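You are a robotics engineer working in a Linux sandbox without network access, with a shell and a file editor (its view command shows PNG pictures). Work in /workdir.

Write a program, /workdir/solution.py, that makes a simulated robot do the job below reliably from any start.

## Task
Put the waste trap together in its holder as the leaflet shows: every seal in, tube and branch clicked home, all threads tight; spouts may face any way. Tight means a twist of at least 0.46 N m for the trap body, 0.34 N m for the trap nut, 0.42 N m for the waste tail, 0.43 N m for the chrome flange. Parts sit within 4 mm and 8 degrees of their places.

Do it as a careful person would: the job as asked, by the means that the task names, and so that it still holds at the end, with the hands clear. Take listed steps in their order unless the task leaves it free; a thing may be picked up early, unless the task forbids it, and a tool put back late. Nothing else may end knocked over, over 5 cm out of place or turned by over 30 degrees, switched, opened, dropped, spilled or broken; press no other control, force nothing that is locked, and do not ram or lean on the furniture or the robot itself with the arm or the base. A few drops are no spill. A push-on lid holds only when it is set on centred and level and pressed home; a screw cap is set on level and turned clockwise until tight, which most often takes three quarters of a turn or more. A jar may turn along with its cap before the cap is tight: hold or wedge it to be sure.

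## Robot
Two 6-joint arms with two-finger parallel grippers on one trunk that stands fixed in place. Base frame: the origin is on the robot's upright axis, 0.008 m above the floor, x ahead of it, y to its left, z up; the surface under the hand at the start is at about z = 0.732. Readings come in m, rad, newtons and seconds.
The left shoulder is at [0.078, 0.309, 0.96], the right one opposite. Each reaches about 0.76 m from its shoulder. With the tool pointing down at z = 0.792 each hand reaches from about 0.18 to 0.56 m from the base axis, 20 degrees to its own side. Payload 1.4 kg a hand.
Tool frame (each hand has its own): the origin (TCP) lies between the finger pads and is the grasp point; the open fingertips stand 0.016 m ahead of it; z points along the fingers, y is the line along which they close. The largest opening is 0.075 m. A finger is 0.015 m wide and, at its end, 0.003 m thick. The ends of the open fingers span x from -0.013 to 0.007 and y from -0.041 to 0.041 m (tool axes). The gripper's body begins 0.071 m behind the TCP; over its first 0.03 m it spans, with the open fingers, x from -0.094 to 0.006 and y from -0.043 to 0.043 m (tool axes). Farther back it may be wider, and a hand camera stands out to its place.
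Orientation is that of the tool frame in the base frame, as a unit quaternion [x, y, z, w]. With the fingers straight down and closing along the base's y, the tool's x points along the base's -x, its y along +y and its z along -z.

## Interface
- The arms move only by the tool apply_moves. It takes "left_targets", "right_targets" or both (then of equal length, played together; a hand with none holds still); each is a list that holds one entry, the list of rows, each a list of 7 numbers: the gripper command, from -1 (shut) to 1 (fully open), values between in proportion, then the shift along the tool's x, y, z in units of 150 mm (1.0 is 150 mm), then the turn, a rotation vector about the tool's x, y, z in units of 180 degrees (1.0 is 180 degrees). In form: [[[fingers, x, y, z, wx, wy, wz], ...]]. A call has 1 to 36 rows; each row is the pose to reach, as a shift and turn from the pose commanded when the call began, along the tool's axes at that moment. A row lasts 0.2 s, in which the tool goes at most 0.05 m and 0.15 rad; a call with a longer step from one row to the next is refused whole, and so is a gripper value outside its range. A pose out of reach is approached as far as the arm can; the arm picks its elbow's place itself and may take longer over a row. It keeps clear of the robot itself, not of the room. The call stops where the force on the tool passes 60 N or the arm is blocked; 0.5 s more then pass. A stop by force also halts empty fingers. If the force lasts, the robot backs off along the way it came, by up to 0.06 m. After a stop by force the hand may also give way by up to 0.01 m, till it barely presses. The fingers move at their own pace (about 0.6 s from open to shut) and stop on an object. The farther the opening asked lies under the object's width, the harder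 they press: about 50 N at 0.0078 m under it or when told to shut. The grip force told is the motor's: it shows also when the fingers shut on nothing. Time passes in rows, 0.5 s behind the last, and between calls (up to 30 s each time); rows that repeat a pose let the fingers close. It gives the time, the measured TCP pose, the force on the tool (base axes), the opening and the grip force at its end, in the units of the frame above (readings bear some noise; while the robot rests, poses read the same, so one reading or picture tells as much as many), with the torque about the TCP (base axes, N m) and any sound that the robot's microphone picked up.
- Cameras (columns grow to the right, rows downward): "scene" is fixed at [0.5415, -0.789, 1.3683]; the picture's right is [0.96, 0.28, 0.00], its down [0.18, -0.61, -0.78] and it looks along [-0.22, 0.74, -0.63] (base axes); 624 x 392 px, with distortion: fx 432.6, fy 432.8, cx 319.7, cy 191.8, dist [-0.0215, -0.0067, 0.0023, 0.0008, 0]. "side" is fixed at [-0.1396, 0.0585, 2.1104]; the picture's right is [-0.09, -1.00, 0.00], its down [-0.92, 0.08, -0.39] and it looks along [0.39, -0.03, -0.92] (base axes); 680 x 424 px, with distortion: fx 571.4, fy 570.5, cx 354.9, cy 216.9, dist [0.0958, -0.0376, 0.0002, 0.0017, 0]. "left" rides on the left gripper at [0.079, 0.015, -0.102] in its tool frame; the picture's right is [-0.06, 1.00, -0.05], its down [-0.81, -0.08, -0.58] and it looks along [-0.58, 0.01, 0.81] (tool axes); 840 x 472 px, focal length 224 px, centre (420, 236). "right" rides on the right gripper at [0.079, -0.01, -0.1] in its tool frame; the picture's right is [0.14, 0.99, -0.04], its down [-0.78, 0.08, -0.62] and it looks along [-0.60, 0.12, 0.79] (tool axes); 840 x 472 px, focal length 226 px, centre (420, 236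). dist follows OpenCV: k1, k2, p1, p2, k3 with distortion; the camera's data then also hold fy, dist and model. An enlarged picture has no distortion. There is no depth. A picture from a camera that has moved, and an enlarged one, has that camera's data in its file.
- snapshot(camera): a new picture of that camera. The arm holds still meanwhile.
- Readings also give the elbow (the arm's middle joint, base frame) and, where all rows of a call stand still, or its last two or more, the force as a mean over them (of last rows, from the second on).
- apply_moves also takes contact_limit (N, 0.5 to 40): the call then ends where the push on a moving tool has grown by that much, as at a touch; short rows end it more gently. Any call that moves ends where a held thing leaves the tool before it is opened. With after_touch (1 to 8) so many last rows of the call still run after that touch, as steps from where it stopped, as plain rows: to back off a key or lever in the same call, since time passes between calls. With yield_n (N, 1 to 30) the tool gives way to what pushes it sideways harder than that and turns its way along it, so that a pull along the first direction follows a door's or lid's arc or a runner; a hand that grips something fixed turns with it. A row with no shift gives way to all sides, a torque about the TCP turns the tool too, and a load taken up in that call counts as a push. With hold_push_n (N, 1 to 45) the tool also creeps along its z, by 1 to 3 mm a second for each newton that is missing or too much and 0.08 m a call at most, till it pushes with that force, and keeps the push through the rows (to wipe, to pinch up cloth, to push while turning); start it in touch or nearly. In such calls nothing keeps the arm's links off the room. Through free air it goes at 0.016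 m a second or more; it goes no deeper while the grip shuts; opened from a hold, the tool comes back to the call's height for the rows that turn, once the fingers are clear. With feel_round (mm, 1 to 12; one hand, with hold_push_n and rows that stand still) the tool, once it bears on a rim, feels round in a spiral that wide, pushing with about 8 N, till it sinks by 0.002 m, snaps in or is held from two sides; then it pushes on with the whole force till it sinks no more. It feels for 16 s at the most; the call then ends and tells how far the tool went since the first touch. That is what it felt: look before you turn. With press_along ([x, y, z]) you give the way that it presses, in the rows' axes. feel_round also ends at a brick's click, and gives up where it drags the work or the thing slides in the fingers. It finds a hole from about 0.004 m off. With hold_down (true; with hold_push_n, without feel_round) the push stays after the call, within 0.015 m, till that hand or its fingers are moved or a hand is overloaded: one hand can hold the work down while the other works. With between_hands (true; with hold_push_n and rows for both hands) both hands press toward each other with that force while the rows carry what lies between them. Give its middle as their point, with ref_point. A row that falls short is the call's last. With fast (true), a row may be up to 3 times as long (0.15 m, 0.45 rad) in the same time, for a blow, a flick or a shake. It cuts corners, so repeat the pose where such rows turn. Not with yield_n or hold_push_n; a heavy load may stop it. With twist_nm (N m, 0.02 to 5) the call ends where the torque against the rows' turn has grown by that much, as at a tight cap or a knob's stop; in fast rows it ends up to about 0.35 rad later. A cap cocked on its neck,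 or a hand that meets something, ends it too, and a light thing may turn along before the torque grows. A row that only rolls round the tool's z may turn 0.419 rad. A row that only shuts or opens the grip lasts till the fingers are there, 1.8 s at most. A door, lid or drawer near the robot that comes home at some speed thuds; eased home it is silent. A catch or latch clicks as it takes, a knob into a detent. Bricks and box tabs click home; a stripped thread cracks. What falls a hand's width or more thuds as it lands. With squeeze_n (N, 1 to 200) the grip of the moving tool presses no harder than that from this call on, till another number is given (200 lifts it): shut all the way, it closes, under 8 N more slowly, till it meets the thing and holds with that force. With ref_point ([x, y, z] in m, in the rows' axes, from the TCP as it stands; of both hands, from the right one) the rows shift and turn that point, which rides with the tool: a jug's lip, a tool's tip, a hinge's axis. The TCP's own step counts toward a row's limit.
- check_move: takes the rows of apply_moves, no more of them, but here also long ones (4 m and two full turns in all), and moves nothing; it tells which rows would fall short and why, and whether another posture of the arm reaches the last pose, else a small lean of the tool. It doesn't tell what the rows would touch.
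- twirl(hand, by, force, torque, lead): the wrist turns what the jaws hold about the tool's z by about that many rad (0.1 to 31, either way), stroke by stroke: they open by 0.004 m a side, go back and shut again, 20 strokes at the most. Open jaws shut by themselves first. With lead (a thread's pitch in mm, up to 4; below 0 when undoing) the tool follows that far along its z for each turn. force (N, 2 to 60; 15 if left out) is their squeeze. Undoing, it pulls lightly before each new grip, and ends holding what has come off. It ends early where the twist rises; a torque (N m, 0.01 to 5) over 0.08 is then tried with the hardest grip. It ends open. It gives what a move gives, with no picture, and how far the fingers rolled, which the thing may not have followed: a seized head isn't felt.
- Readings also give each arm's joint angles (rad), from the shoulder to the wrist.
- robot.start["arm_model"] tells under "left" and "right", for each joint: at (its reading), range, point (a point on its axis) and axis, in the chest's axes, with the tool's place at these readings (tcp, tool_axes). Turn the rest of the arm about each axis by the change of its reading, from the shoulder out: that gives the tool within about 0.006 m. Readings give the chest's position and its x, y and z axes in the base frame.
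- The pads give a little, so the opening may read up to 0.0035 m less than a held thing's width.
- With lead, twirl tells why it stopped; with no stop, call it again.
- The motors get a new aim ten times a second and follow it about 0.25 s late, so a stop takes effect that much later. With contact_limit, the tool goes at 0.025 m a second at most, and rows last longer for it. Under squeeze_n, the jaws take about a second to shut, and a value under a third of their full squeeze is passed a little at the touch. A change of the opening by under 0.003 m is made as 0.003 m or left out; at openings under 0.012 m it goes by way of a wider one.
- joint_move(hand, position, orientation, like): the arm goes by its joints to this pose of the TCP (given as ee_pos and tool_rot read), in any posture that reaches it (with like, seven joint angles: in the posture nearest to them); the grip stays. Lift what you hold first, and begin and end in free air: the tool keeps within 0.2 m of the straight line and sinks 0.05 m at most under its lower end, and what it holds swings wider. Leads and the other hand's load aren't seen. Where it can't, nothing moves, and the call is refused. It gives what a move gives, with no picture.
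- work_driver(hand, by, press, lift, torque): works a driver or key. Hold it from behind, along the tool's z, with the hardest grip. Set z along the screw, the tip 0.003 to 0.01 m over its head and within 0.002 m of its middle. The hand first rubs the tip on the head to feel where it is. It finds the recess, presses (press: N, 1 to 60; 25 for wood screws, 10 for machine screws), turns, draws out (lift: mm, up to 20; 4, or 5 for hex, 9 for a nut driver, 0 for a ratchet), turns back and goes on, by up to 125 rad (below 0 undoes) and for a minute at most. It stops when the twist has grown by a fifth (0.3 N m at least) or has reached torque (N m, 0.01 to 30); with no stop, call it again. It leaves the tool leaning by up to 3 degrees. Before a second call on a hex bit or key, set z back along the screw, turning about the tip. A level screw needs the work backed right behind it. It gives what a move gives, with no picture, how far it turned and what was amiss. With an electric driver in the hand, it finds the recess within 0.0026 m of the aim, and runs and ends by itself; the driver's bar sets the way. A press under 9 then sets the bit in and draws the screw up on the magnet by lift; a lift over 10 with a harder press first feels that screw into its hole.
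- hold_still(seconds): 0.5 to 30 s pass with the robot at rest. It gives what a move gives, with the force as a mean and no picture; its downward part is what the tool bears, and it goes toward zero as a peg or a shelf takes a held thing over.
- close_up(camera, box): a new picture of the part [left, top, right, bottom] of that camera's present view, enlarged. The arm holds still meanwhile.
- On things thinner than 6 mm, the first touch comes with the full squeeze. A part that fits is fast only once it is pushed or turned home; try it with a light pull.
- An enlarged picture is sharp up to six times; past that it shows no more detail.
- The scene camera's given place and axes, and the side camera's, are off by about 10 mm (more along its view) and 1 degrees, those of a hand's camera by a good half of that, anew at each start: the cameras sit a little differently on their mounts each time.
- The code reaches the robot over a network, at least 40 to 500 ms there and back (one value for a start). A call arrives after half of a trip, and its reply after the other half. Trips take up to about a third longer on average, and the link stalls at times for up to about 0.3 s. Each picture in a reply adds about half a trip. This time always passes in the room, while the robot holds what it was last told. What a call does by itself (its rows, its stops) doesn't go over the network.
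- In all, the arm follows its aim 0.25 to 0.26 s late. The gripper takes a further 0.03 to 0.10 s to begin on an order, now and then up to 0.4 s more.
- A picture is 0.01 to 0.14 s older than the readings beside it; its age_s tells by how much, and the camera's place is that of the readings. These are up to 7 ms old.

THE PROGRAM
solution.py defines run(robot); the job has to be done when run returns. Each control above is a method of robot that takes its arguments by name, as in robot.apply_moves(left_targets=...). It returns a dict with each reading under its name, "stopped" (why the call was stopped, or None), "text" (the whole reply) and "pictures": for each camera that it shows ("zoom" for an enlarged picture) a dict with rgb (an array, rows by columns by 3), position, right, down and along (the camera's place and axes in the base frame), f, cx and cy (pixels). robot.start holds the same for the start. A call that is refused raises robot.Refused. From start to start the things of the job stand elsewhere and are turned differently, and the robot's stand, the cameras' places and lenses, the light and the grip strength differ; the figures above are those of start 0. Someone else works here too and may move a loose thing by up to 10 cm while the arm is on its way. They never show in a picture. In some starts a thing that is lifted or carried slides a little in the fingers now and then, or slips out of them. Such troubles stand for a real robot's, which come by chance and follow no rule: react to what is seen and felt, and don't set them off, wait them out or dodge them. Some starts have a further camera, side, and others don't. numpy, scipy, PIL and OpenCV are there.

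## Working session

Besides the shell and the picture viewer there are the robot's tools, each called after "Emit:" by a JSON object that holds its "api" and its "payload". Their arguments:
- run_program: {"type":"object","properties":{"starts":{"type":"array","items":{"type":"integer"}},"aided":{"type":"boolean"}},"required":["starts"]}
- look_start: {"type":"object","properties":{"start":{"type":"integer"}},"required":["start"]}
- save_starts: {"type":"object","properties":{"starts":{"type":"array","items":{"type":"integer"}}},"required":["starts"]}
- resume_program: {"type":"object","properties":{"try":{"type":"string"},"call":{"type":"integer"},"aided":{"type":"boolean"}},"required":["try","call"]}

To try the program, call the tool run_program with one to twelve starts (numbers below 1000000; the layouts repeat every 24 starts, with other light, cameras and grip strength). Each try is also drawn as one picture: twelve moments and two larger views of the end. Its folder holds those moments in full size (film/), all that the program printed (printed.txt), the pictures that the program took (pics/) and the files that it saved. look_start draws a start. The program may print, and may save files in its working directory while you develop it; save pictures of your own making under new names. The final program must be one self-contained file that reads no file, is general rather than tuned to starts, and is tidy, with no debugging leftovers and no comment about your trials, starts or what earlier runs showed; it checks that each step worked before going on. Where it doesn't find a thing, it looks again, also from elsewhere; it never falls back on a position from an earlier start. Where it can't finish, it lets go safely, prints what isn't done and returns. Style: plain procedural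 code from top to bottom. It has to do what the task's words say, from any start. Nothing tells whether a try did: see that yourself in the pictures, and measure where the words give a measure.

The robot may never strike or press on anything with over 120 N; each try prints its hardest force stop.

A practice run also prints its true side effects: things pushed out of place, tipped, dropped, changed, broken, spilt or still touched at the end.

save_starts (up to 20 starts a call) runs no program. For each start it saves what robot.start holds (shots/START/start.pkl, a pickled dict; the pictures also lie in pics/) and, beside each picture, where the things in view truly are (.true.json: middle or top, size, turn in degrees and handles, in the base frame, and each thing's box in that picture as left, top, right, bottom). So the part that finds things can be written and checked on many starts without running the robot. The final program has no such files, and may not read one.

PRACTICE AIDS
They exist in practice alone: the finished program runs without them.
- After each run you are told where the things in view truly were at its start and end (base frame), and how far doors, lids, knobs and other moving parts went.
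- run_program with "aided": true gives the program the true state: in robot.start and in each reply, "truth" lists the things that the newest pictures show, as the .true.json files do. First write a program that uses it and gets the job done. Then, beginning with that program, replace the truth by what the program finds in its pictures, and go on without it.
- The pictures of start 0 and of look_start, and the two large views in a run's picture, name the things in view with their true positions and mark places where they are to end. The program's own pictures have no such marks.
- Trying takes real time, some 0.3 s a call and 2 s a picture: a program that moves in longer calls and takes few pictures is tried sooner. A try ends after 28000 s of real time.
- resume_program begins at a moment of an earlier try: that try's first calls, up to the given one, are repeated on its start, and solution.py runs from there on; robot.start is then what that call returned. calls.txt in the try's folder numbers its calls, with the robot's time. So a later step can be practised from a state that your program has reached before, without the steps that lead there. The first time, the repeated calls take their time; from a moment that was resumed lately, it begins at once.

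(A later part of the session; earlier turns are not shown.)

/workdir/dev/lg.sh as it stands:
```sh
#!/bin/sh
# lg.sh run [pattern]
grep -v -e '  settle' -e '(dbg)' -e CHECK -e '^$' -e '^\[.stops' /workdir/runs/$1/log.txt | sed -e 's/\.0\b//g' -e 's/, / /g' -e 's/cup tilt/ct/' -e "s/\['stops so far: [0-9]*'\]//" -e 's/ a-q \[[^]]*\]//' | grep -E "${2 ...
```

```bash
cd /workdir && cat src/b_arm.py src/d_shape.py dev/e12.py dev/e18.py
```

```text
# ---------------------------------------------------------------- readings and motion

JOINT_STIFFNESS = np.array([80.0, 80.0, 80.0, 10.0, 10.0, 10.0])  # N m per rad by which the command leads a joint
JOINT_LAG = np.array([0.22, 0.78, 0.66, 0.44, 0.4, 0.42]) * DEG  # how far friction holds a joint back
JOINT_DROOP = np.array([0, 0.18, 0.2, 0, 0, 0]) * DEG
JOINT_PLAY = np.array([0.17, 0, 0, 0, 0, 0]) * DEG  # how far a link that gravity does not load trails its motor
JOINT_SAG = (0.5, 1.9, 2.1)  # degrees per metre of lever, for shoulder, elbow and wrist
FINE_JOINTS = [1, 3, 4]  # the joints that take small steps well
WIND_UP = 0.05  # the gears give by this share of the command's lead


def call(control, **arguments):
    reply = getattr(world["robot"], control)(**arguments)
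    if "time_s" in reply:
        world["reply"] = reply
    sounds = "".join(line for line in reply["text"].splitlines() if line.startswith("heard"))
    world.update(heard=world["heard"] + sounds, popped=world["popped"] or "pop" in sounds)
    return reply


def clicked():
    return "snap" in world["heard"] or "click" in world["heard"]


def reading(hand, name):
    return np.array(world["reply"][f"{hand}_{name}"], float)


def read_joints(hand):
    return joints_for(hand, reading(hand, "ee_pos"), Rotation.from_quat(reading(hand, "tool_rot")).as_matrix())


def trailing(hand):
    """How far the links are behind their motors."""
    return world[hand]["play"] + WIND_UP * (world[hand]["aim"] - read_joints(hand))


def joint_errors(hand, q, fit):
    """What the true joint angles have beyond the motors' readings: zero offsets and sag."""
    _, axes, (root, elbow, wrist, knuckle) = arm_at(hand, q)
    out, weight = heading(q[0]), knuckle + 0.06 * axes[:, 2]
    levers = np.array([0.0, (0.6 * elbow + 0.6 * wrist + weight - 2.2 * root) @ out,
                       (0.5 * wrist + weight - 1.5 * elbow) @ out, (weight - wrist) @ out, 0.0, 0.0])
    return DEG * (fit[:6] + levers * np.array([0.0, *fit[12:15], 0.0, 0.0]))


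def true_joints(hand):
    q = read_joints(hand) - trailing(hand)
    return q + joint_errors(hand, q, world[hand]["fit"])


def true_pose(hand):
    return arm_at(hand, true_joints(hand))[:2]


def motor_joints(hand, q):
    fit = world[hand]["fit"]
    return q - joint_errors(hand, q - joint_errors(hand, q, fit), fit)


def command(hand, waypoints, gap=None, grip=None, speed=1.0, rest=0, **options):
    """Lead the commanded joints through the waypoints, and return why the motion was stopped, if it was.

    The fingers go to the opening grip before the arm moves, or to the opening gap on the way.
    """
    state = world[hand]
    state["gap"] = next(opening for opening in (grip, gap, state["gap"]) if opening is not None)
    line = [state["aim"]] * (1 if grip is None else 2)
    for q in waypoints:
        q = np.clip(q + max(JOINT_LOW[2] - q[2], 0) * np.array([0, -0.5, 1, -0.5, 0, 0]), JOINT_LOW, JOINT_HIGH)
        positions, axes, _ = arm_at(hand, np.linspace(line[-1], q, 9))
        shift = np.linalg.norm(np.diff(positions, axis=0), axis=1).max()
        swing = np.linalg.norm(turn_vector(axes[1:] @ axes[:-1].transpose(0, 2, 1)), axis=1).max()
        steps = max(1, int(np.ceil(8 * max(shift / 0.045, swing / 0.14) / speed)))
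        line += list(np.linspace(line[-1], q, steps + 1)[1:])
    line = line[1:] + [line[-1]] * rest
    for first in range(0, len(line), 36):
        chunk = np.array(line[first:first + 36])
        origin, frame, _ = arm_at(hand, state["aim"])
        positions, axes, _ = arm_at(hand, chunk)
        rows = np.c_[np.full(len(chunk), 2 * state["gap"] / FULL_GAP - 1), (positions - origin) @ frame / 0.15,
                     turn_vector(frame.T @ axes) / np.pi]
        reply = call("apply_moves", **{f"{hand}_targets": [rows.tolist()]}, **options)
        for aim in chunk:
            lead = state["lead"] + aim - state["aim"]
            state.update(aim=aim, lead=np.clip(lead, -JOINT_LAG, JOINT_LAG))
            state["play"] = np.clip(state["play"] + lead - state["lead"], -JOINT_PLAY, JOINT_PLAY)
        for each in HANDS if reply["stopped"] else ():
            world[each].update(aim=read_joints(each), lead=0.0, stopped=True)
        check_hold(hand)
        if reply["stopped"]:
            return reply["stopped"]
    return None


def renew_command(hand):
    """After a stop the commanded pose is only roughly known. In free air, set it to the pose that is read."""
    q = read_joints(hand)
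    try:
        call("joint_move", hand=hand, position=reading(hand, "ee_pos").tolist(), orientation=reading(hand, "tool_rot").tolist(),
             like=reading(hand, "joint angles").tolist())
    except world["robot"].Refused:
        return
    world[hand].update(aim=q, lead=0.0, stopped=False)


def work_point(hand, q):
    """Where the held part's foot is, or else the spot between the fingertips."""
    position, axes, _ = arm_at(hand, q)
    return position + axes @ (world[hand]["load"]["foot"] if world[hand]["load"] else PINCH)


def jacobian(hand, q):
    """How the work point moves with each joint."""
    return (work_point(hand, q + 1e-5 * np.eye(6)) - work_point(hand, q)).T / 1e-5


def fine_step(hand, q, shift, joints=FINE_JOINTS):
    """The turns of some joints that shift the work point; two joints see to the level part of the shift only."""
    step = np.zeros(6)
    step[joints] = np.linalg.lstsq(jacobian(hand, q)[:len(joints), joints], shift[:len(joints)], rcond=0.1)[0]
    return step


def without_jerks(hand, waypoints):
    """Swing and elbow jerk when they are asked for a small step: leave such steps to shoulder and wrist."""
    path, now = np.array(waypoints), true_joints(hand)
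    for joint in np.eye(6)[[0, 2]]:
        spared = (path - now) * joint
        other = path - spared + [fine_step(hand, q, jacobian(hand, q) @ step) for q, step in zip(path, spared)]
        askew = np.linalg.norm(arm_at(hand, other)[1][..., 2] - arm_at(hand, path)[1][..., 2], axis=1).max()
        if askew < 1.5 * DEG and np.abs(work_point(hand, other) - work_point(hand, path)).max() < 0.5 * MM:
            path = other
    return path


def effort(hand, q, push, twist):
    """The lead with which the joints press down with a push (N) and turn clockwise with a twist (N m).

    The push is aimed a little outward, because the arm draws back as the work gives.
    """
    upright = turn_vector(arm_at(hand, q + 1e-5 * np.eye(6))[1] @ arm_at(hand, q)[1].T)[:, 2] / 1e-5
    force = 0.05 * max(push - 10, 0) * heading(q[0]) - push * UP
    return (force @ jacobian(hand, q) - twist * upright) / JOINT_STIFFNESS


def go(hand, waypoints, push=0.0, twist=0.0, **options):
    """Move through true joint angles, leading each joint by what its friction holds back."""
    path, last = [], read_joints(hand) - trailing(hand)
    way = np.clip((world[hand]["aim"] - last + JOINT_DROOP) / (JOINT_LAG + JOINT_PLAY), -1, 1)
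    for q, force, torque, _ in zip(without_jerks(hand, waypoints), *np.broadcast_arrays(push, twist, range(len(waypoints)))):
        motors = motor_joints(hand, q)
        way, last = np.clip(way + (motors - last) / (0.12 * DEG), -1, 1), motors
        path.append(motors + (JOINT_LAG + JOINT_PLAY) * way - JOINT_DROOP + effort(hand, q, force, torque))
    return command(hand, path, **options)


def miss(hand, q):
    """The way from the work point to where the true joint angles q would have it."""
    return work_point(hand, q) - work_point(hand, true_joints(hand))


def is_at(hand, q, sideways, upward):
    way = miss(hand, q)
    return np.hypot(*way[:2]) < sideways * MM and abs(way[2]) < upward * MM


def settle(hand, q, sideways=1.2, upward=1.6, tries=4):
    """Correct the command until the work point is within so many millimetres of where the joint angles q have it."""
    if not is_at(hand, q, 7, 9):
        go(hand, [q], speed=0.3)
    for _ in range(tries):
        if is_at(hand, q, sideways, upward):
            break
        joints = FINE_JOINTS[1:] if is_at(hand, q, np.inf, upward) else FINE_JOINTS
        step = np.clip(fine_step(hand, true_joints(hand), miss(hand, q), joints), -1.5 * DEG, 1.5 * DEG)
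        lead = world[hand]["aim"] - read_joints(hand) + JOINT_DROOP
        slack = np.clip(JOINT_LAG - lead * np.sign(step), 0, None) * np.sign(step)
        start = world[hand]["aim"] + slack * np.clip(np.abs(step) / (0.12 * DEG), 0, 1)
        if command(hand, [start + share * step for share in (0.4, 0.9)]):
            break


def rise(hand, height, **options):
    position, axes = true_pose(hand)
    for _ in range(3):
        start = true_pose(hand)[0]
        if not go(hand, [joints_for(hand, start + share * (position + height * UP - start), axes)
                         for share in (0.15, 0.5, 0.85, 1)], **options):
            break


def wake(robot):
    world.clear()
    world.update(robot=robot, reply=robot.start, heard="", popped=False, tipped=False, fitted=["trap cup"], missing=set(),
                 missed=[], refuted=[])
    world["washer on bar"] = True
    for hand in HANDS:
        model, picture = robot.start["arm_model"][hand], robot.start["pictures"][hand]
        axes = Rotation.from_matrix(np.transpose(model["tool_axes"])).as_matrix()
        position = np.add(model["tcp"], robot.start["chest position"])
        world[hand] = dict(aim=read_joints(hand), lead=0.0, play=0.0, gap=FULL_GAP, load=None, stopped=False,
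                           fit=np.r_[np.zeros(12), JOINT_SAG], lens=picture,
                           mount=(axes.T @ (picture["position"] - position), axes.T @ told_axes(picture)))


# ---------------------------------------------------------------- cameras

def told_axes(picture):
    return Rotation.from_matrix(np.transpose([picture["right"], picture["down"], picture["along"]])).as_matrix()


def camera_on(hand, q, fit):
    """Place and axes of a hand's camera at true joint angles."""
    position, axes, _ = arm_at(hand, q)
    place, frame = world[hand]["mount"]
    axes = axes @ turn(fit[9:12] * DEG)
    return position + axes @ (place + fit[6:9] * MM), axes @ frame


def locate_camera(view, fit=None):
    hand, q = view["hand"], view["motors"]
    fit = world[hand]["fit"] if fit is None else fit
    view["q"] = q + joint_errors(hand, q, fit)
    view["place"], view["axes"] = camera_on(hand, view["q"], fit)
    return view


def project(view, points):
    """Array coordinates (column, row) of points in a view."""
    seen = (points - view["place"]) @ view["axes"]
    return view["f"] * seen[..., :2] / np.maximum(seen[..., 2:], 1e-6) + view["centre"]


def rays(view, pixels):
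    flat = (np.asarray(pixels, float) - view["centre"]) / view["f"]
    return unit(np.concatenate([flat, np.ones_like(flat[..., :1])], -1)) @ view["axes"].T


def look(hand, around=None):
    """A picture of the hand's camera, enlarged on the points given."""
    if around is None:
        picture = call("snapshot", camera=hand)["pictures"][hand]
    else:
        lens = world[hand]["lens"]
        size = np.array(lens["rgb"].shape[1::-1])
        wide = locate_camera(dict(hand=hand, motors=read_joints(hand), f=lens["f"], centre=size / 2))
        pixels = np.clip(project(wide, np.reshape(around, (-1, 3))), 0, size)
        half = size / 2 * np.clip((np.ptp(pixels, axis=0) / size).max(), 1 / 6, 0.95)
        middle = np.clip((pixels.min(0) + pixels.max(0)) / 2, half, size - half)
        box = [int(round(v)) for v in (*(middle - half), *(middle + half))]
        picture = call("close_up", camera=hand, box=box)["pictures"]["zoom"]
    place, frame = world[hand]["mount"]
    axes = told_axes(picture) @ frame.T
    return locate_camera(dict(hand=hand, rgb=picture["rgb"], f=picture["f"], gap=float(reading(hand, "finger_gap")),
                              centre=np.array([picture["cx"], picture["cy"]]) - 0.5,
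                              motors=joints_for(hand, picture["position"] - axes @ place, axes) - trailing(hand)))


# ---------------------------------------------------------------- the parts

def ring(inner, outer, height):
    return [(inner, 0), (outer, 0), (outer, height), (inner, height)]


# Half sections of the parts, (radius, height) in mm.
SECTIONS = {
    "trap cup": [(0, 18), (29.5, 18), (29.5, 36.2), (25.1, 36.2), (25.1, 51), (24.05, 52), (21.5, 52), (21.5, 19), (0, 19)],
    "black cup seal": ring(26.2, 29.5, 4),
    "trap body": [(26.2, 0), (29.5, 0), (29.5, 14), (27.5, 14), (27.5, 45), (22.5, 50), (20.55, 50), (20.55, 64), (19.45, 65),
                  (17.45, 65), (16.4, 64), (16.4, 30)],
    "dip tube": [(13.05, 0), (15, 0), (16, 1), (16, 69), (15, 70), (13.05, 70)],
    "red pipe seal": ring(17, 20, 5),
    "yellow slip ring": ring(17, 20, 4),
    "trap nut": [(21.7, 0), (25.5, 0), (25.5, 22), (23.5, 24), (16.55, 24), (16.55, 20.8), (21.7, 20.8)],
    "hose branch": [(16.6, 0), (20.5, 0), (20.5, 37), (25.5, 37), (25.5, 40), (20.6, 40), (20.6, 54.8), (19.45, 56), (14.4, 56),
                    (14.4, 20)],
    "blue washer": ring(21.65, 25.5, 4),
    "waste tail": [(21.7, 0), (25.5, 0), (25.5, 18), (19.5, 18), (19.5, 41), (18.5, 42), (17.45, 42), (16.4, 41), (16.4, 14),
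                   (21.7, 14)],
    "overflow collar": ring(20.3, 25.5, 20),
    "orange sink seal": ring(20.55, 27, 6),
    "chrome flange": [(12.85, 0), (15.4, 0), (15.4, 20), (29, 20), (29, 26.5), (27.4, 28), (16, 28), (12.85, 24.9)],
    "basin stopper": [(0, 0), (11.4, 0), (11.4, 9.8), (19, 9.8), (19, 12.8), (16.5, 14.9), (7.5, 14.9), (7.5, 25.9),
                      (5.9, 27.5), (0, 27.5)],
}

# Spouts: height of the centre line, radius, reach from the part's axis.
SPOUTS = {"trap body": (30 * MM, 14 * MM, 52 * MM), "hose branch": (20 * MM, 10 * MM, 48 * MM),
          "overflow collar": (10 * MM, 7.5 * MM, 45 * MM)}
# The tilts, in degrees, at which parts come to rest when they topple, where that is not flat on their sides.
TOPPLED = {"chrome flange": (56, 90), "basin stopper": (52, 131), "waste tail": (90, 104), "hose branch": (82,)}
# The thin rings are laid out on wooden bars.
RINGS = ("black cup seal", "red pipe seal", "yellow slip ring", "blue washer", "orange sink seal")
BAR_HEIGHT = 8 * MM
# Tints (see tint) and their spreads; the parts not listed are white.
WHITE = (0, -0.03, 5.3), (0.15, 0.18, 0.55)
GREY = (0, 0, 4.9), (0.15, 0.18, 0.42)
BLACK = (-0.1, -0.08, 3.7), (0.36, 0.3, 0.55)
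TINTS = {"black cup seal": BLACK, "basin stopper": BLACK, "dip tube": GREY, "overflow collar": GREY,
         "chrome flange": ((0, -0.05, 5.1), (0.22, 0.28, 0.9)), "red pipe seal": ((1.0, -0.3, 4.3), (0.33, 0.6, 0.6)),
         "orange sink seal": ((0.5, -0.9, 5.05), (0.17, 0.7, 0.5)), "yellow slip ring": ((0.06, -0.8, 5.35), (0.13, 0.45, 0.5)),
         "blue washer": ((-0.65, 0.5, 4.8), (0.4, 0.25, 0.6)), "paper": ((0, -0.05, 5.45), (0.15, 0.18, 0.35)),
         "board": ((-0.7, -0.4, 4.6), (0.25, 0.3, 0.7))}
BOARD_HALF, BOARD_STEP = np.array([0.1725, 0.38]), 10 * MM
# In the leaflet's order: the part over or into whose rim each one goes, and how far under that rim its foot ends, in mm.
SEATS = {"black cup seal": ("trap cup", 16), "trap body": ("trap cup", 12.5), "dip tube": ("trap body", 26.5),
         "red pipe seal": ("dip tube", 43.5), "yellow slip ring": ("dip tube", 38.5), "trap nut": ("dip tube", 54),
         "hose branch": ("dip tube", 16), "blue washer": ("hose branch", 15.5), "waste tail": ("hose branch", 12),
         "overflow collar": ("waste tail", 23.7), "orange sink seal": ("waste tail", 3.7), "chrome flange": ("waste tail", 17.5),
         "basin stopper": ("chrome flange", 10)}
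# The radius, in mm, at which each part meets that rim.
BORES = {"black cup seal": 26.2, "trap body": 26.2, "dip tube": 16, "red pipe seal": 17, "yellow slip ring": 17, "trap nut": 16.5,
         "hose branch": 16.6, "blue washer": 21.6, "waste tail": 21.6, "overflow collar": 20.3, "orange sink seal": 20.6,
         "chrome flange": 15.4, "basin stopper": 11.4}
GOES_INSIDE = ("dip tube", "chrome flange", "basin stopper")
CLICKS = ("dip tube", "hose branch")
TIGHT = {"trap body": 0.46, "trap nut": 0.34, "waste tail": 0.42, "chrome flange": 0.43}
THREAD_LENGTH, THREAD_TURN = 6.5 * MM, 910 * DEG
MOUTHS = {"trap nut": 20.8 * MM}  # height of the edge that meets the rim, where this is not the foot
_survey = survey
def survey():
    s = int(os.getcwd().split('start')[-1]); f = '/workdir/dev/sv/%d.pkl' % s
    DBG.update(max=1400, verbose=0, w=200); DBG['truth'].update(truth_of(world['reply']))
    if os.path.exists(f):
        w = pickle.load(open(f, 'rb'))[1]; world.update({k: w[k] for k in ('board', 'parts', 'bars')})
        for h in HANDS: world[h]['fit'] = w[h]['fit']; go(h, [park_joints(h)], gap=.05)
    else:
        views = _survey(); pickle.dump((0, slim()), open('sv.pkl', 'wb')); dbg_views(views)
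        T = DBG['truth']; log('SURVEY', {n: (round(float(np.linalg.norm((middle_of(p) - T[n]['centre'])[:2])) * 1e3), round(float(p['score']), 2)) for n, p in world['parts'].items() if n in T}, 'lacking', [n for n in SECTIONS if n not in world['parts']])
    log('BEGIN', time.strftime('%H:%M:%S')); checkpoint('survey')
START = int(os.getcwd().split('start')[-1]) if 'start' in os.getcwd() else -1
ORDER = [48, 50, 52, 53, 55, 59, 60, 62, 63, 64, 65, 70]
J = ORDER.index(START) if START in ORDER else START
_call2 = call
def call(control, **a):
    if DBG.pop('drop', None) and control == 'apply_moves':
        key = [k for k in a if k.endswith('_targets')][0]; rows = a[key][0]
        k = max(2, int(len(rows) * np.random.default_rng(START + DBG['n']).uniform(0.3, 0.65))); rows = [list(r) for r in rows[:k + 1]]
        for r in rows[k - 1:]: r[0] = 1.0
        r = _call2(control, **{key: [rows]}); r['stopped'] = 'test drop'; log('#%d TEST drop from' % DBG['n'], r1(true_pose(key[:-8])[0] - board_height() * UP, 1e3, 0)); return r
    return _call2(control, **a)
_attach = attach
def attach(hand, attempt):
    n = world[hand]['load']['name']
    if (list(SEATS).index(n) + J) % 3 == 0 and ('d', n) not in DBG: DBG['d', n] = DBG['drop'] = 1
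    _attach(hand, attempt)
_screw_home = screw_home
def screw_home(hand):
    if (J, world[hand]['load']['name']) in [(0, 'waste tail'), (1, 'chrome flange'), (5, 'waste tail')] and 'pop' not in DBG:
        DBG['pop'] = world['popped'] = True; log('TEST pop')
    return _screw_home(hand)
_let_go = let_go
def let_go(hand, part):
    if (J, part['name']) in [(2, 'waste tail'), (3, 'hose branch'), (7, 'chrome flange'), (10, 'overflow collar')] and 'tip' not in DBG and is_started(part):
        DBG['tip'] = 1; p, A = true_pose(hand); foot = world['parts']['trap cup']['foot']; T = turn(np.outer([0.3, 0.6, 1, 1], 15 * DEG * heading(facing_spin(hand) + J * 1.3 + 2.2)))
        go(hand, joints_for(hand, foot + T @ (p - foot) + 0.008 * UP, T @ A)); log('#%d TEST tip' % DBG['n'], rel(part['name']))
    _let_go(hand, part)
_right_trap = right_trap
def right_trap(name):
    log('#%d RIGHT' % DBG['n'], DBG['truth']['trap cup']['tilt']); _right_trap(name); log('#%d RIGHTED' % DBG['n'], DBG['truth']['trap cup']['tilt'])
_search = search
def search(name):
    try: _search(name)
    finally:
        t = DBG['truth'].get(name); p = world['parts'].get(name); c = np.array(t['centre']) - DBG['truth']['trap cup']['centre'] + middle_of(world['parts']['trap cup'])
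        log('#%d SEARCHED' % DBG['n'], name, 'true', r1(c, 1e3, 0), 'tilt', t['tilt'], 'beyond %.0f' % (beyond_board(c) / MM), 'found', p and (r1(middle_of(p) - c, 1e3, 0), round(np.arccos(p['axis'][2].clip(-1, 1)) / DEG)))
```

```bash
cd /workdir && sh dev/lg.sh 042_start63 '.' 170 | awk '/#3[3-9][0-9]|#4[0-9][0-9]|#5[0-2][0-9]/{f=1} f' | head -90
```

```text
#330 on trap red pipe seal [2.1 -5.6] 33 0.68 oh 4.9 T [2 2 -5] t33 ct0
#339 on trap red pipe seal [2 -5.4] 33 0.69 oh 4.9 T [2 2 -5] t33 ct0
#350 on trap red pipe seal [1.8 -5.3] 32 0.72 oh 4.4 T [2 2 -5] t32 ct0
#363 on trap red pipe seal [1.9 -5.3] 32 0.72 oh 4.4 T [2 2 -5] t32 ct0
#363 SEARCHED red pipe seal true [498 34 878] tilt 32 beyond -126 found ([2 1 -0] 33)
#363 PICK red pipe seal left lean 30 -1 t 673
#373 ERR Mishap: the grasp missed the red pipe seal.
#373 PICK red pipe seal left lean 30 1 t 688
#380 picked gap 2.9 off [-1.7 -2.3 0.7] [0.1 -1.5 -0]
#382 joint [9.7 0.8 7.1] 14 F [1 -2 -0] ax [-0.5 0.5] T [11 0 7] t13 ct0
#385 joint [1.9 1.2 3.8] 12 F [-0 0 -1] ax [1.1 0.2] T [1 2 5] t12 ct0
#388 joint [1.4 2.5 8.3] 12 F [2 -0 1] ax [1.1 0.3] T [1 3 9] t12 ct0
#393 joint [1.3 2.1 -0.8] 12 F [-0 0 1] ax [1.1 0.3] T [2 3 -0] t12 ct0
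#395 joint [-0.2 -0.5 -0.3] 13 F [1 0 1] ax [1.2 -0] T [0 0 -0] t13 ct0
#397 on trap red pipe seal [0.5 -3.1] 11 0.78 oh 0.7 T [0 1 -2] t11 ct0
RESULT red pipe seal T [0 1 -2] t11 ct0 seat 43.5 t 715 01:57:06
#397 PICK yellow slip ring left lean 25 0 t 715
#403 picked gap 38.9 off [1.3 -0.4 0.3] [-0.4 0.1 0.2]
#404 TEXT heard: thud
#404 TEST drop from [508 172 178]
#405 ERR Mishap: the yellow slip ring slipped out of the fingers.
  guesses [([505 215 735] [0 0 1] 1.1) ([508 215 727] [0 0 1] 0.66) ([505 214 741] [0 0 1] 0.52) ([529 59 745] [0 0 1] 0.2)]
#412 SEARCHED yellow slip ring true [509 213 736] tilt 0 beyond -124 found ([-4 3 1] 0)
#412 PICK yellow slip ring left lean 30 0 t 746
#424 picked gap 37.8 off [1.7 0.4 6.4] [-0.2 -0.2 0.1]
#426 joint [1.7 -1.5 32.1] 1 F [-0 1 -2] ax [0.9 0.3] T [1 -2 32] t1 ct0
#428 joint [0.4 -0.9 11.9] 0 F [0 -0 0] ax [0.9 0.2] T [0 -1 12] t1 ct0
    press aim -2.5 at 4.2 aside 1.9 push 0 [-0.3 -0.2 1.6] T [0 -2 4] t1 ct0
    press aim -2.8 at 1.6 aside 1.7 push 1.8 [-0.4 0 2.2] T [0 -2 2] t1 ct0
    press aim -5.4 at 0.6 aside 8 push 3 [-0.1 -0.9 5.5] T [0 -4 1] t2 ct3
    press aim -6.4 at 0.5 aside 7.5 push 4.6 [0.1 -0.5 7.2] T [1 -3 1] t2 ct2
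    press aim -6.5 at -0.1 aside 7.2 push 6.5 [-1.1 -0.7 8.9] T [0 -3 1] t2 ct2
#438 started? 0 [3.6 0.9] askew 1 T [0 -3 1] t1 ct1 T [0 0 -4] t2 ct1
#442 joint [-0.6 -1.3 8.9] 1 F [1 0 -0] ax [0.9 0.3] T [0 -1 9] t1 ct0
#444 joint [0.2 0.3 8.1] 1 F [0 0 0] ax [0.8 0.3] T [0 0 8] t1 ct0
    press aim -5.1 at 0.3 aside 8.7 push 0 [0.5 0 2.7] T [2 -3 0] t2 ct3
    press aim -6.7 at -0.5 aside 6.1 push 1.5 [-0.8 0.4 3.4] T [2 -2 0] t2 ct2
    press aim -7 at -1 aside 5.5 push 3.1 [-0.5 0.2 3.6] T [2 -2 -1] t3 ct1
    press aim -7 at -1.1 aside 4.6 push 4.8 [-0.8 0.2 5.8] T [2 -2 -1] t3 ct1
    press aim -7 at -2 aside 3.1 push 6.4 [-1.3 1 7.3] T [2 -1 -2] t3 ct0
    press aim -7 at -2.3 aside 2.5 push 7.7 [-0.9 -0.1 8.2] T [2 -1 -2] t4 ct0
#455 started? 1 [1.3 -2] askew 5 T [0 0 -2] t4 ct0 T [0 0 -6] t4 ct0
#459 joint [1 -1.1 9.7] 1 F [-2 0 -0] ax [0.9 0.3] T [1 -1 10] t0 ct0
#461 joint [-0.5 0.4 8.9] 1 F [-1 0 -1] ax [0.9 0.3] T [-1 1 9] t1 ct0
    press aim -5.1 at 0.2 aside 7.2 push 0 [0.6 -1.4 1.8] T [1 -1 0] t1 ct2
    press aim -6.8 at -3 aside 2.6 push 1.4 [0 0.3 2.1] T [0 -1 -3] t0 ct0
    press aim -7 at -3.7 aside 1.9 push 2.5 [-2 0.5 3.6] T [1 0 -3] t0 ct0
    press aim -7 at -4 aside 2.5 push 3.4 [-0.4 0.8 4.2] T [1 -1 -4] t0 ct0
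    press aim -7 at -5.5 aside 2.3 push 4.2 [-0.8 0.7 4.1] T [1 0 -5] t0 ct0
#471 started? 2 [3 -5.1] askew 1 T [1 0 -5] t0 ct0 T [0 0 -10] t0 ct0
    press aim -12.1 at -6.2 aside 2.9 push 0 [-2 2 0.6] T [1 0 -5] t1 ct0
    press aim -13.2 at -6.4 aside 2.9 push 1.6 [0 1.1 3.1] T [1 0 -6] t0 ct0
    press aim -13.4 at -6.3 aside 3.3 push 3.4 [0.3 0.9 5.6] T [1 -1 -6] t0 ct0
    press aim -13.3 at -9 aside 4 push 5.3 [1 0.5 6.7] T [1 -1 -8] t1 ct0
    press aim -16 at -15.1 aside 3.4 push 6.5 [1.3 -0.1 5.6] T [1 0 -14] t1 ct0
    press aim -22.1 at -21.5 aside 3.4 push 6.8 [1.7 -1.4 6.1] T [1 0 -21] t0 ct0
    press aim -28.5 at -28.6 aside 3.6 push 6.9 [2.2 -1 5.9] T [1 0 -28] t0 ct0
    press aim -35.6 at -35 aside 3.2 push 6.9 [-0.4 0.9 6.2] T [1 0 -34] t0 ct0
    press aim -39.5 at -39 aside 3.5 push 7.1 [0.1 -0.1 9.1] T [0 0 -38] t0 ct0
#483 on trap yellow slip ring [1.6 -37.9] 1 0.67 oh -1000 T [0 1 -38] t0 ct0
RESULT yellow slip ring T [0 1 -38] t0 ct0 seat 38.5 t 828 02:01:34
#483 PICK trap nut left lean 30 0 t 828
#490 picked gap 49 off [0.4 -0.5 -0] [-0 0.1 0]
#492 joint [-3.7 3.9 45.8] 12 F [1 -0 -0] ax [0.6 0.4] T [-3 3 25] t13 ct0
#494 joint [-3 2.9 30.3] 13 F [0 0 1] ax [0.5 0.7] T [-2 2 10] t14 ct0
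#496 joint [-4.1 2 7] 13 F [0 0 -0] ax [0.7 0.7] T [-2 1 -14] t14 ct0
#500 started? 0 [0.6 -8.5] askew 1 T [0 0 -30] t1 ct0 T [0 1 -38] t0 ct0
    press aim -15.5 at -13.2 aside 1.2 push 0 [-0.1 0.3 0.2] T [1 1 -34] t1 ct0
    press aim -20.2 at -14 aside 1.7 push 0.6 [-1.6 0 1.4] T [1 1 -35] t1 ct0
    press aim -21 at -14.1 aside 1.2 push 2.3 [-1.6 0 4.2] T [1 1 -35] t1 ct0
    press aim -21.1 at -26.7 aside 3.2 push 4.1 [1.3 -0.4 1.7] T [0 0 -47] t1 ct1
  stroke -31..-111 turned 80 twist 0.04 [-2 1 -1.3] 49  T [0 0 -48] t1 ct1 yaws [-111]
  stroke 48..-111 turned 240 twist 0.00 [-3.7 1.7 1.5] 50  T [1 0 -49] t5 ct5 yaws [-149]
#511 ERR Mishap: the trap nut slipped out of the fingers.
#513 SEARCHED trap nut true [534 103 755] tilt 104 beyond -94 found ([-45 -68 100] 1)
#513 ERR Mishap: the trap does not stand as it did.
#513 RIGHT 104
#525 ERR Mishap: the trap is not upright in its holder.
#525 RIGHT 104
#537 ERR Mishap: the trap is not upright in its holder.
#537 RIGHT 104
#549 ERR Mishap: the trap is not upright in its holder.
#549 RIGHT 104
#561 ERR Mishap: the trap is not upright in its holder.
#561 RIGHT 104
#573 ERR Mishap: the trap is not upright in its holder.
#573 RIGHT 104
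#585 ERR Mishap: the trap is not upright in its holder.
RESULT trap nut T [-1 -1 -46] t104 ct104 seat 54 t 1353 02:13:23
#585 ERR Stopped: the trap nut could not be fitted. Not done: trap nut hose branch blue washer waste tail overflow collar orange sink seal chrome flange basin stopper.
```

```bash
cd /workdir && sed -n '498,516p' runs/042_start63/calls.txt | cut -c1-400; grep -n -A14 '#500 started' runs/042_start63/log.txt | cut -c1-300; cat dev/dbg.py; ls runs/042_start63 runs/042_start63/film
```

```text
498 850.0 s apply_moves
499 852.8 s apply_moves
500 853.0 s close_up
501 854.4 s apply_moves
502 855.5 s apply_moves
503 856.8 s apply_moves
504 857.9 s apply_moves
505 859.1 s apply_moves
506 862.7 s apply_moves
507 868.5 s apply_moves
508 875.2 s apply_moves
509 881.0 s apply_moves
510 887.4 s apply_moves
511 889.8 s apply_moves
512 893.1 s apply_moves
513 893.4 s close_up
514 895.2 s apply_moves
515 895.5 s close_up
516 910.3 s apply_moves
227:#500 started? 0 [0.6, -8.5] askew 1 T [0.0, 0.0, -30.0] t1 ct0 T [0.0, 1.0, -38.0] t0 ct0
228-    press aim -15.5 at -13.2 aside 1.2 push 0.0 [-0.1, 0.3, 0.2] T [1.0, 1.0, -34.0] t1 ct0
229-    press aim -20.2 at -14.0 aside 1.7 push 0.6 [-1.6, 0.0, 1.4] T [1.0, 1.0, -35.0] t1 ct0
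230-    press aim -21.0 at -14.1 aside 1.2 push 2.3 [-1.6, 0.0, 4.2] T [1.0, 1.0, -35.0] t1 ct0
231-    press aim -21.1 at -26.7 aside 3.2 push 4.1 [1.3, -0.4, 1.7] T [0.0, 0.0, -47.0] t1 ct1
232-  stroke -31..-111 turned 80 twist 0.04 [-2.0, 1.0, -1.3] 49.0  T [0.0, 0.0, -48.0] t1 ct1 yaws [-111.0]
233-  settle 0 [0.8, 0.7, 2.4] [0.8, 0.7, 2.4]
234-  stroke 48..-111 turned 240 twist 0.00 [-3.7, 1.7, 1.5] 50.0  T [1.0, 0.0, -49.0] t5 ct5 yaws [-149.0]
235-  settle 0 [1.6, -0.4, 1.8] [1.6, -0.4, 1.8]
236-#511 ERR Mishap: the trap nut slipped out of the fingers.
237-#513 SEARCHED trap nut true [534.0, 103.0, 755.0] tilt 104 beyond -94 found ([-45.0, -68.0, 100.0], 1)
238-#513 ERR Mishap: the trap does not stand as it did.
239-#513 RIGHT 104
240-#525 ERR Mishap: the trap is not upright in its holder.
241-#525 RIGHT 104


import pickle, time, os
np.set_printoptions(precision=4, suppress=True, linewidth=170)
DBG = dict(n=0, truth={}, log=None, img=0)
def log(*a):
    if DBG['log'] is None: DBG['log'] = open('log.txt', 'w')
    print(*a, file=DBG['log'], flush=True)
def truth_of(reply): return {t['name']: t for t in reply.get('truth', [])}
def r1(v, k=1, d=1): return np.round(np.asarray(v) * k, d).tolist()
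def rep(hand, tag=''):
    r = world['reply']; q = read_joints(hand); p = true_pose(hand)[0]
    if 'trap cup' in world.get('parts', {}): p = p - world['parts']['trap cup']['foot']
    log('#%d' % DBG['n'], tag, hand[0], 'p', r1(p, 1e3), 'a-q', r1(world[hand]['aim'] - q, 1 / DEG), 'F', r[hand + '_ft_force'], 'Tz', r[hand + '_ft_torque'][2], 'g', r1(r[hand + '_finger_gap'], 1e3), r[hand + '_gripper_force'], r.get('sound') or r.get('sounds') or '', (r['stopped'] or '')[:90])
def slim(): return {k: v for k, v in world.items() if k not in ('robot', 'reply', 'filled', 'within')}
def pack(v, q=None):
    v = {k: x for k, x in v.items() if k not in ('tensor', 'maps', 'cache', 'match')}
    v['rgb'] = cv2.imencode('.png', v['rgb'])[1] if q is None else cv2.imencode('.jpg', v['rgb'], [cv2.IMWRITE_JPEG_QUALITY, q, cv2.IMWRITE_JPEG_SAMPLING_FACTOR, cv2.IMWRITE_JPEG_SAMPLING_FACTOR_444])[1]
    return v
def checkpoint(tag):
    pickle.dump((DBG['n'], slim()), open('ck%d.pkl' % DBG['n'], 'wb')); log('CHECKPOINT', DBG['n'], tag)
def restore(robot, path):
    DBG['n'], w = pickle.load(open(path, 'rb')); world.clear(); world.update(w); world.update(robot=robot, reply=robot.start); world.setdefault('missing', set()); world.setdefault('missed', []); world.setdefault('tipped', False); world.setdefault('popped', False); world.setdefault('refuted', [])
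_call = call
def call(control, **a):
    DBG['calls'] = DBG.get('calls', 0) + 1; assert DBG['calls'] < DBG.get('max', 400)
    r = _call(control, **a); DBG['n'] += 1; DBG['truth'].update(truth_of(r))
    for l in r.get('text', '').split('\n'):
        if control not in ('close_up', 'snapshot') and l and not l.startswith(('left', 'right', 'chest', 'time_s', 'stops so far')): log('#%d TEXT' % DBG['n'], l[:DBG.get('w', 90)])
    return r
_measure = measure
def measure(parts, view, others=(), *a, **k):
    out, share = _measure(parts, view, others, *a, **k); os.makedirs('m', exist_ok=True); DBG['img'] += 1
    pickle.dump(dict(view=pack(view, 93), before=parts, after=out, others=others, share=share, truth=dict(DBG['truth']), args=(a, k)), open('m/%03d_%d.pkl' % (DBG['n'], DBG['img']), 'wb'))
    if DBG.get('verbose', 1): log('  measure', DBG['n'], parts[-1]['name'], 'moved', r1(middle_of(out[-1]) - middle_of(parts[-1]), 1e3), 'tilt', r1(out[-1]['axis'][:2], 1 / DEG), 'share %.2f' % share)
    return out, share
def rel(name):
    T = DBG['truth']
    if name not in T or name not in SEATS or 'trap cup' not in T or SEATS[name][0] not in T: return ''
    base = SEATS[name][0]
    return 'T %s t%s ct%s' % (r1(tpos(name)[0] - tpos(base)[0] - height_of(base) / MM * UP, 1, 0), T[name]['tilt'], T[base]['tilt'])
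_settle = settle
def settle(hand, q, *a, **k):
    n = DBG['n']; F = turn(-q[0] * UP); e0 = miss(hand, q); r = _settle(hand, q, *a, **k); log('  settle', DBG['n'] - n, r1(F @ e0, -1e3), r1(F @ miss(hand, q), -1e3)); return r
def sounds():
    return [l[:120] for l in world['reply']['text'].split('\n') if not l.startswith(('left', 'right', 'chest', 'time_s', 'stopped'))] or ''
def dbg_look(hand, name, tag):
    rep(hand, tag); part = held_part(hand) if world[hand]['load'] else seated(name); measure([part], look_at_joint(hand, part), upper_stack(), 2 * MM, 2 * MM); log('   ', rel(name), 'cup tilt', DBG['truth']['trap cup']['tilt'])
_see_joint = see_joint
def see_joint(hand):
    _see_joint(hand); n = world[hand]['load']['name']; h = held_part(hand); o = h['foot'] + MOUTHS.get(n, 0) * h['axis'] - rim_for(n)
    log('#%d joint' % DBG['n'], r1(o, 1e3), round(askew(h) / DEG), 'F', r1(reading(hand, 'ft_force'), 1, 0), 'ax', r1(stack_axis()[:2], 1 / DEG), rel(n))
_locate_ring = locate_ring
def locate_ring(guesses, view, others, *a, **k):
    part = guesses[0]; out, share = _locate_ring(guesses, view, others, *a, **k); os.makedirs('m', exist_ok=True); DBG['img'] += 1
    pickle.dump(dict(view=pack(view, 93), before=[part], after=[out], others=others, share=share, truth=dict(DBG['truth']), ring=rim_for(part['name'])), open('m/%03d_%d.pkl' % (DBG['n'], DBG['img']), 'wb'))
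    return out, share
def yaws(): return 'yaws %s' % [DBG['truth'].get(n, {}).get('yaw') for n in ('trap cup', 'hose branch') if n in world['fitted']]
_pick = pick
def pick(hand, load):
    log('#%d PICK' % DBG['n'], load['name'], hand, 'lean %d' % round(load['lean'] / DEG), load['side'], 't %d' % world['reply']['time_s']); _pick(hand, load); l = world[hand]['load']
    log('#%d picked' % DBG['n'], 'gap', r1(reading(hand, 'finger_gap'), 1e3), 'off', r1(middle_of(l) - middle_of(load), 1e3), r1(l['axis'] - load['axis'], 1 / DEG))
def tpos(name):
    T = DBG['truth']; t = T[name]; c = np.array(t['centre'], float)
    if name in SPOUTS: c = c - heading(t['yaw'] * DEG) * (t['size'][0] - t['size'][1]) / 2
    return (c - height_of(name) / 2 * UP - T['trap cup']['centre'] + 0.026 * UP) / MM, t['tilt']
_print = print
def print(*a, **k):
    if 'file' in k: _print(*a, **k)
    else: log('#%d ERR' % DBG['n'], *a)
_fit = fit
def fit(name):
    try: _fit(name)
    finally: log('RESULT', name, rel(name), 'seat', SEATS[name][1], 't %d' % world['reply']['time_s'], time.strftime('%H:%M:%S'))
    checkpoint(name)
def dbg_joint(hand):
    keep = dict(world['parts']), world[hand]['load']; log('   (dbg)'); see_joint(hand); world['parts'], world[hand]['load'] = keep
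def dbg_views(views):
    pickle.dump(([pack(v, 93) for v in views], slim(), dict(DBG['truth'])), open('views%d.pkl' % DBG['n'], 'wb'))
def begin(robot):
    s = int(os.getcwd().split('start')[-1]); wake(robot); DBG['truth'].update(truth_of(robot.start)); f = '/workdir/dev/sv/%d.pkl' % s
    if os.path.exists(f):
        w = pickle.load(open(f, 'rb'))[1]; world.update({k: w[k] for k in ('board', 'parts', 'bars')})
        for h in HANDS: world[h]['fit'] = w[h]['fit']; go(h, [park_joints(h)], gap=.05)
    else:
        survey(); pickle.dump((0, slim()), open('sv.pkl', 'wb'))
    log('BEGIN', time.strftime('%H:%M:%S')); return s
if 'run' in globals():
    _run = run
    def run(robot):
        import traceback
        try: _run(robot)
        except Exception: log('CRASH', traceback.format_exc()); _print('CRASH')
        log('FINAL', {n.split()[0 if n in RINGS else -1]: rel(n) for n in SEATS if n in world['fitted']})
runs/042_start63:
calls.txt
ck100.pkl
ck187.pkl
ck251.pkl
ck397.pkl
ck483.pkl
ck63.pkl
film
film.png
log.txt
m
pics
printed.txt
solution.py
sv.pkl
views117.pkl
views412.pkl
views63.pkl

runs/042_start63/film:
00_0s.png
01_35s.png
02_71s.png
03_130s.png
04_223s.png
05_319s.png
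06_447s.png
07_616s.png
08_845s.png
09_1006s.png
10_1193s.png
11_1369s.png
```

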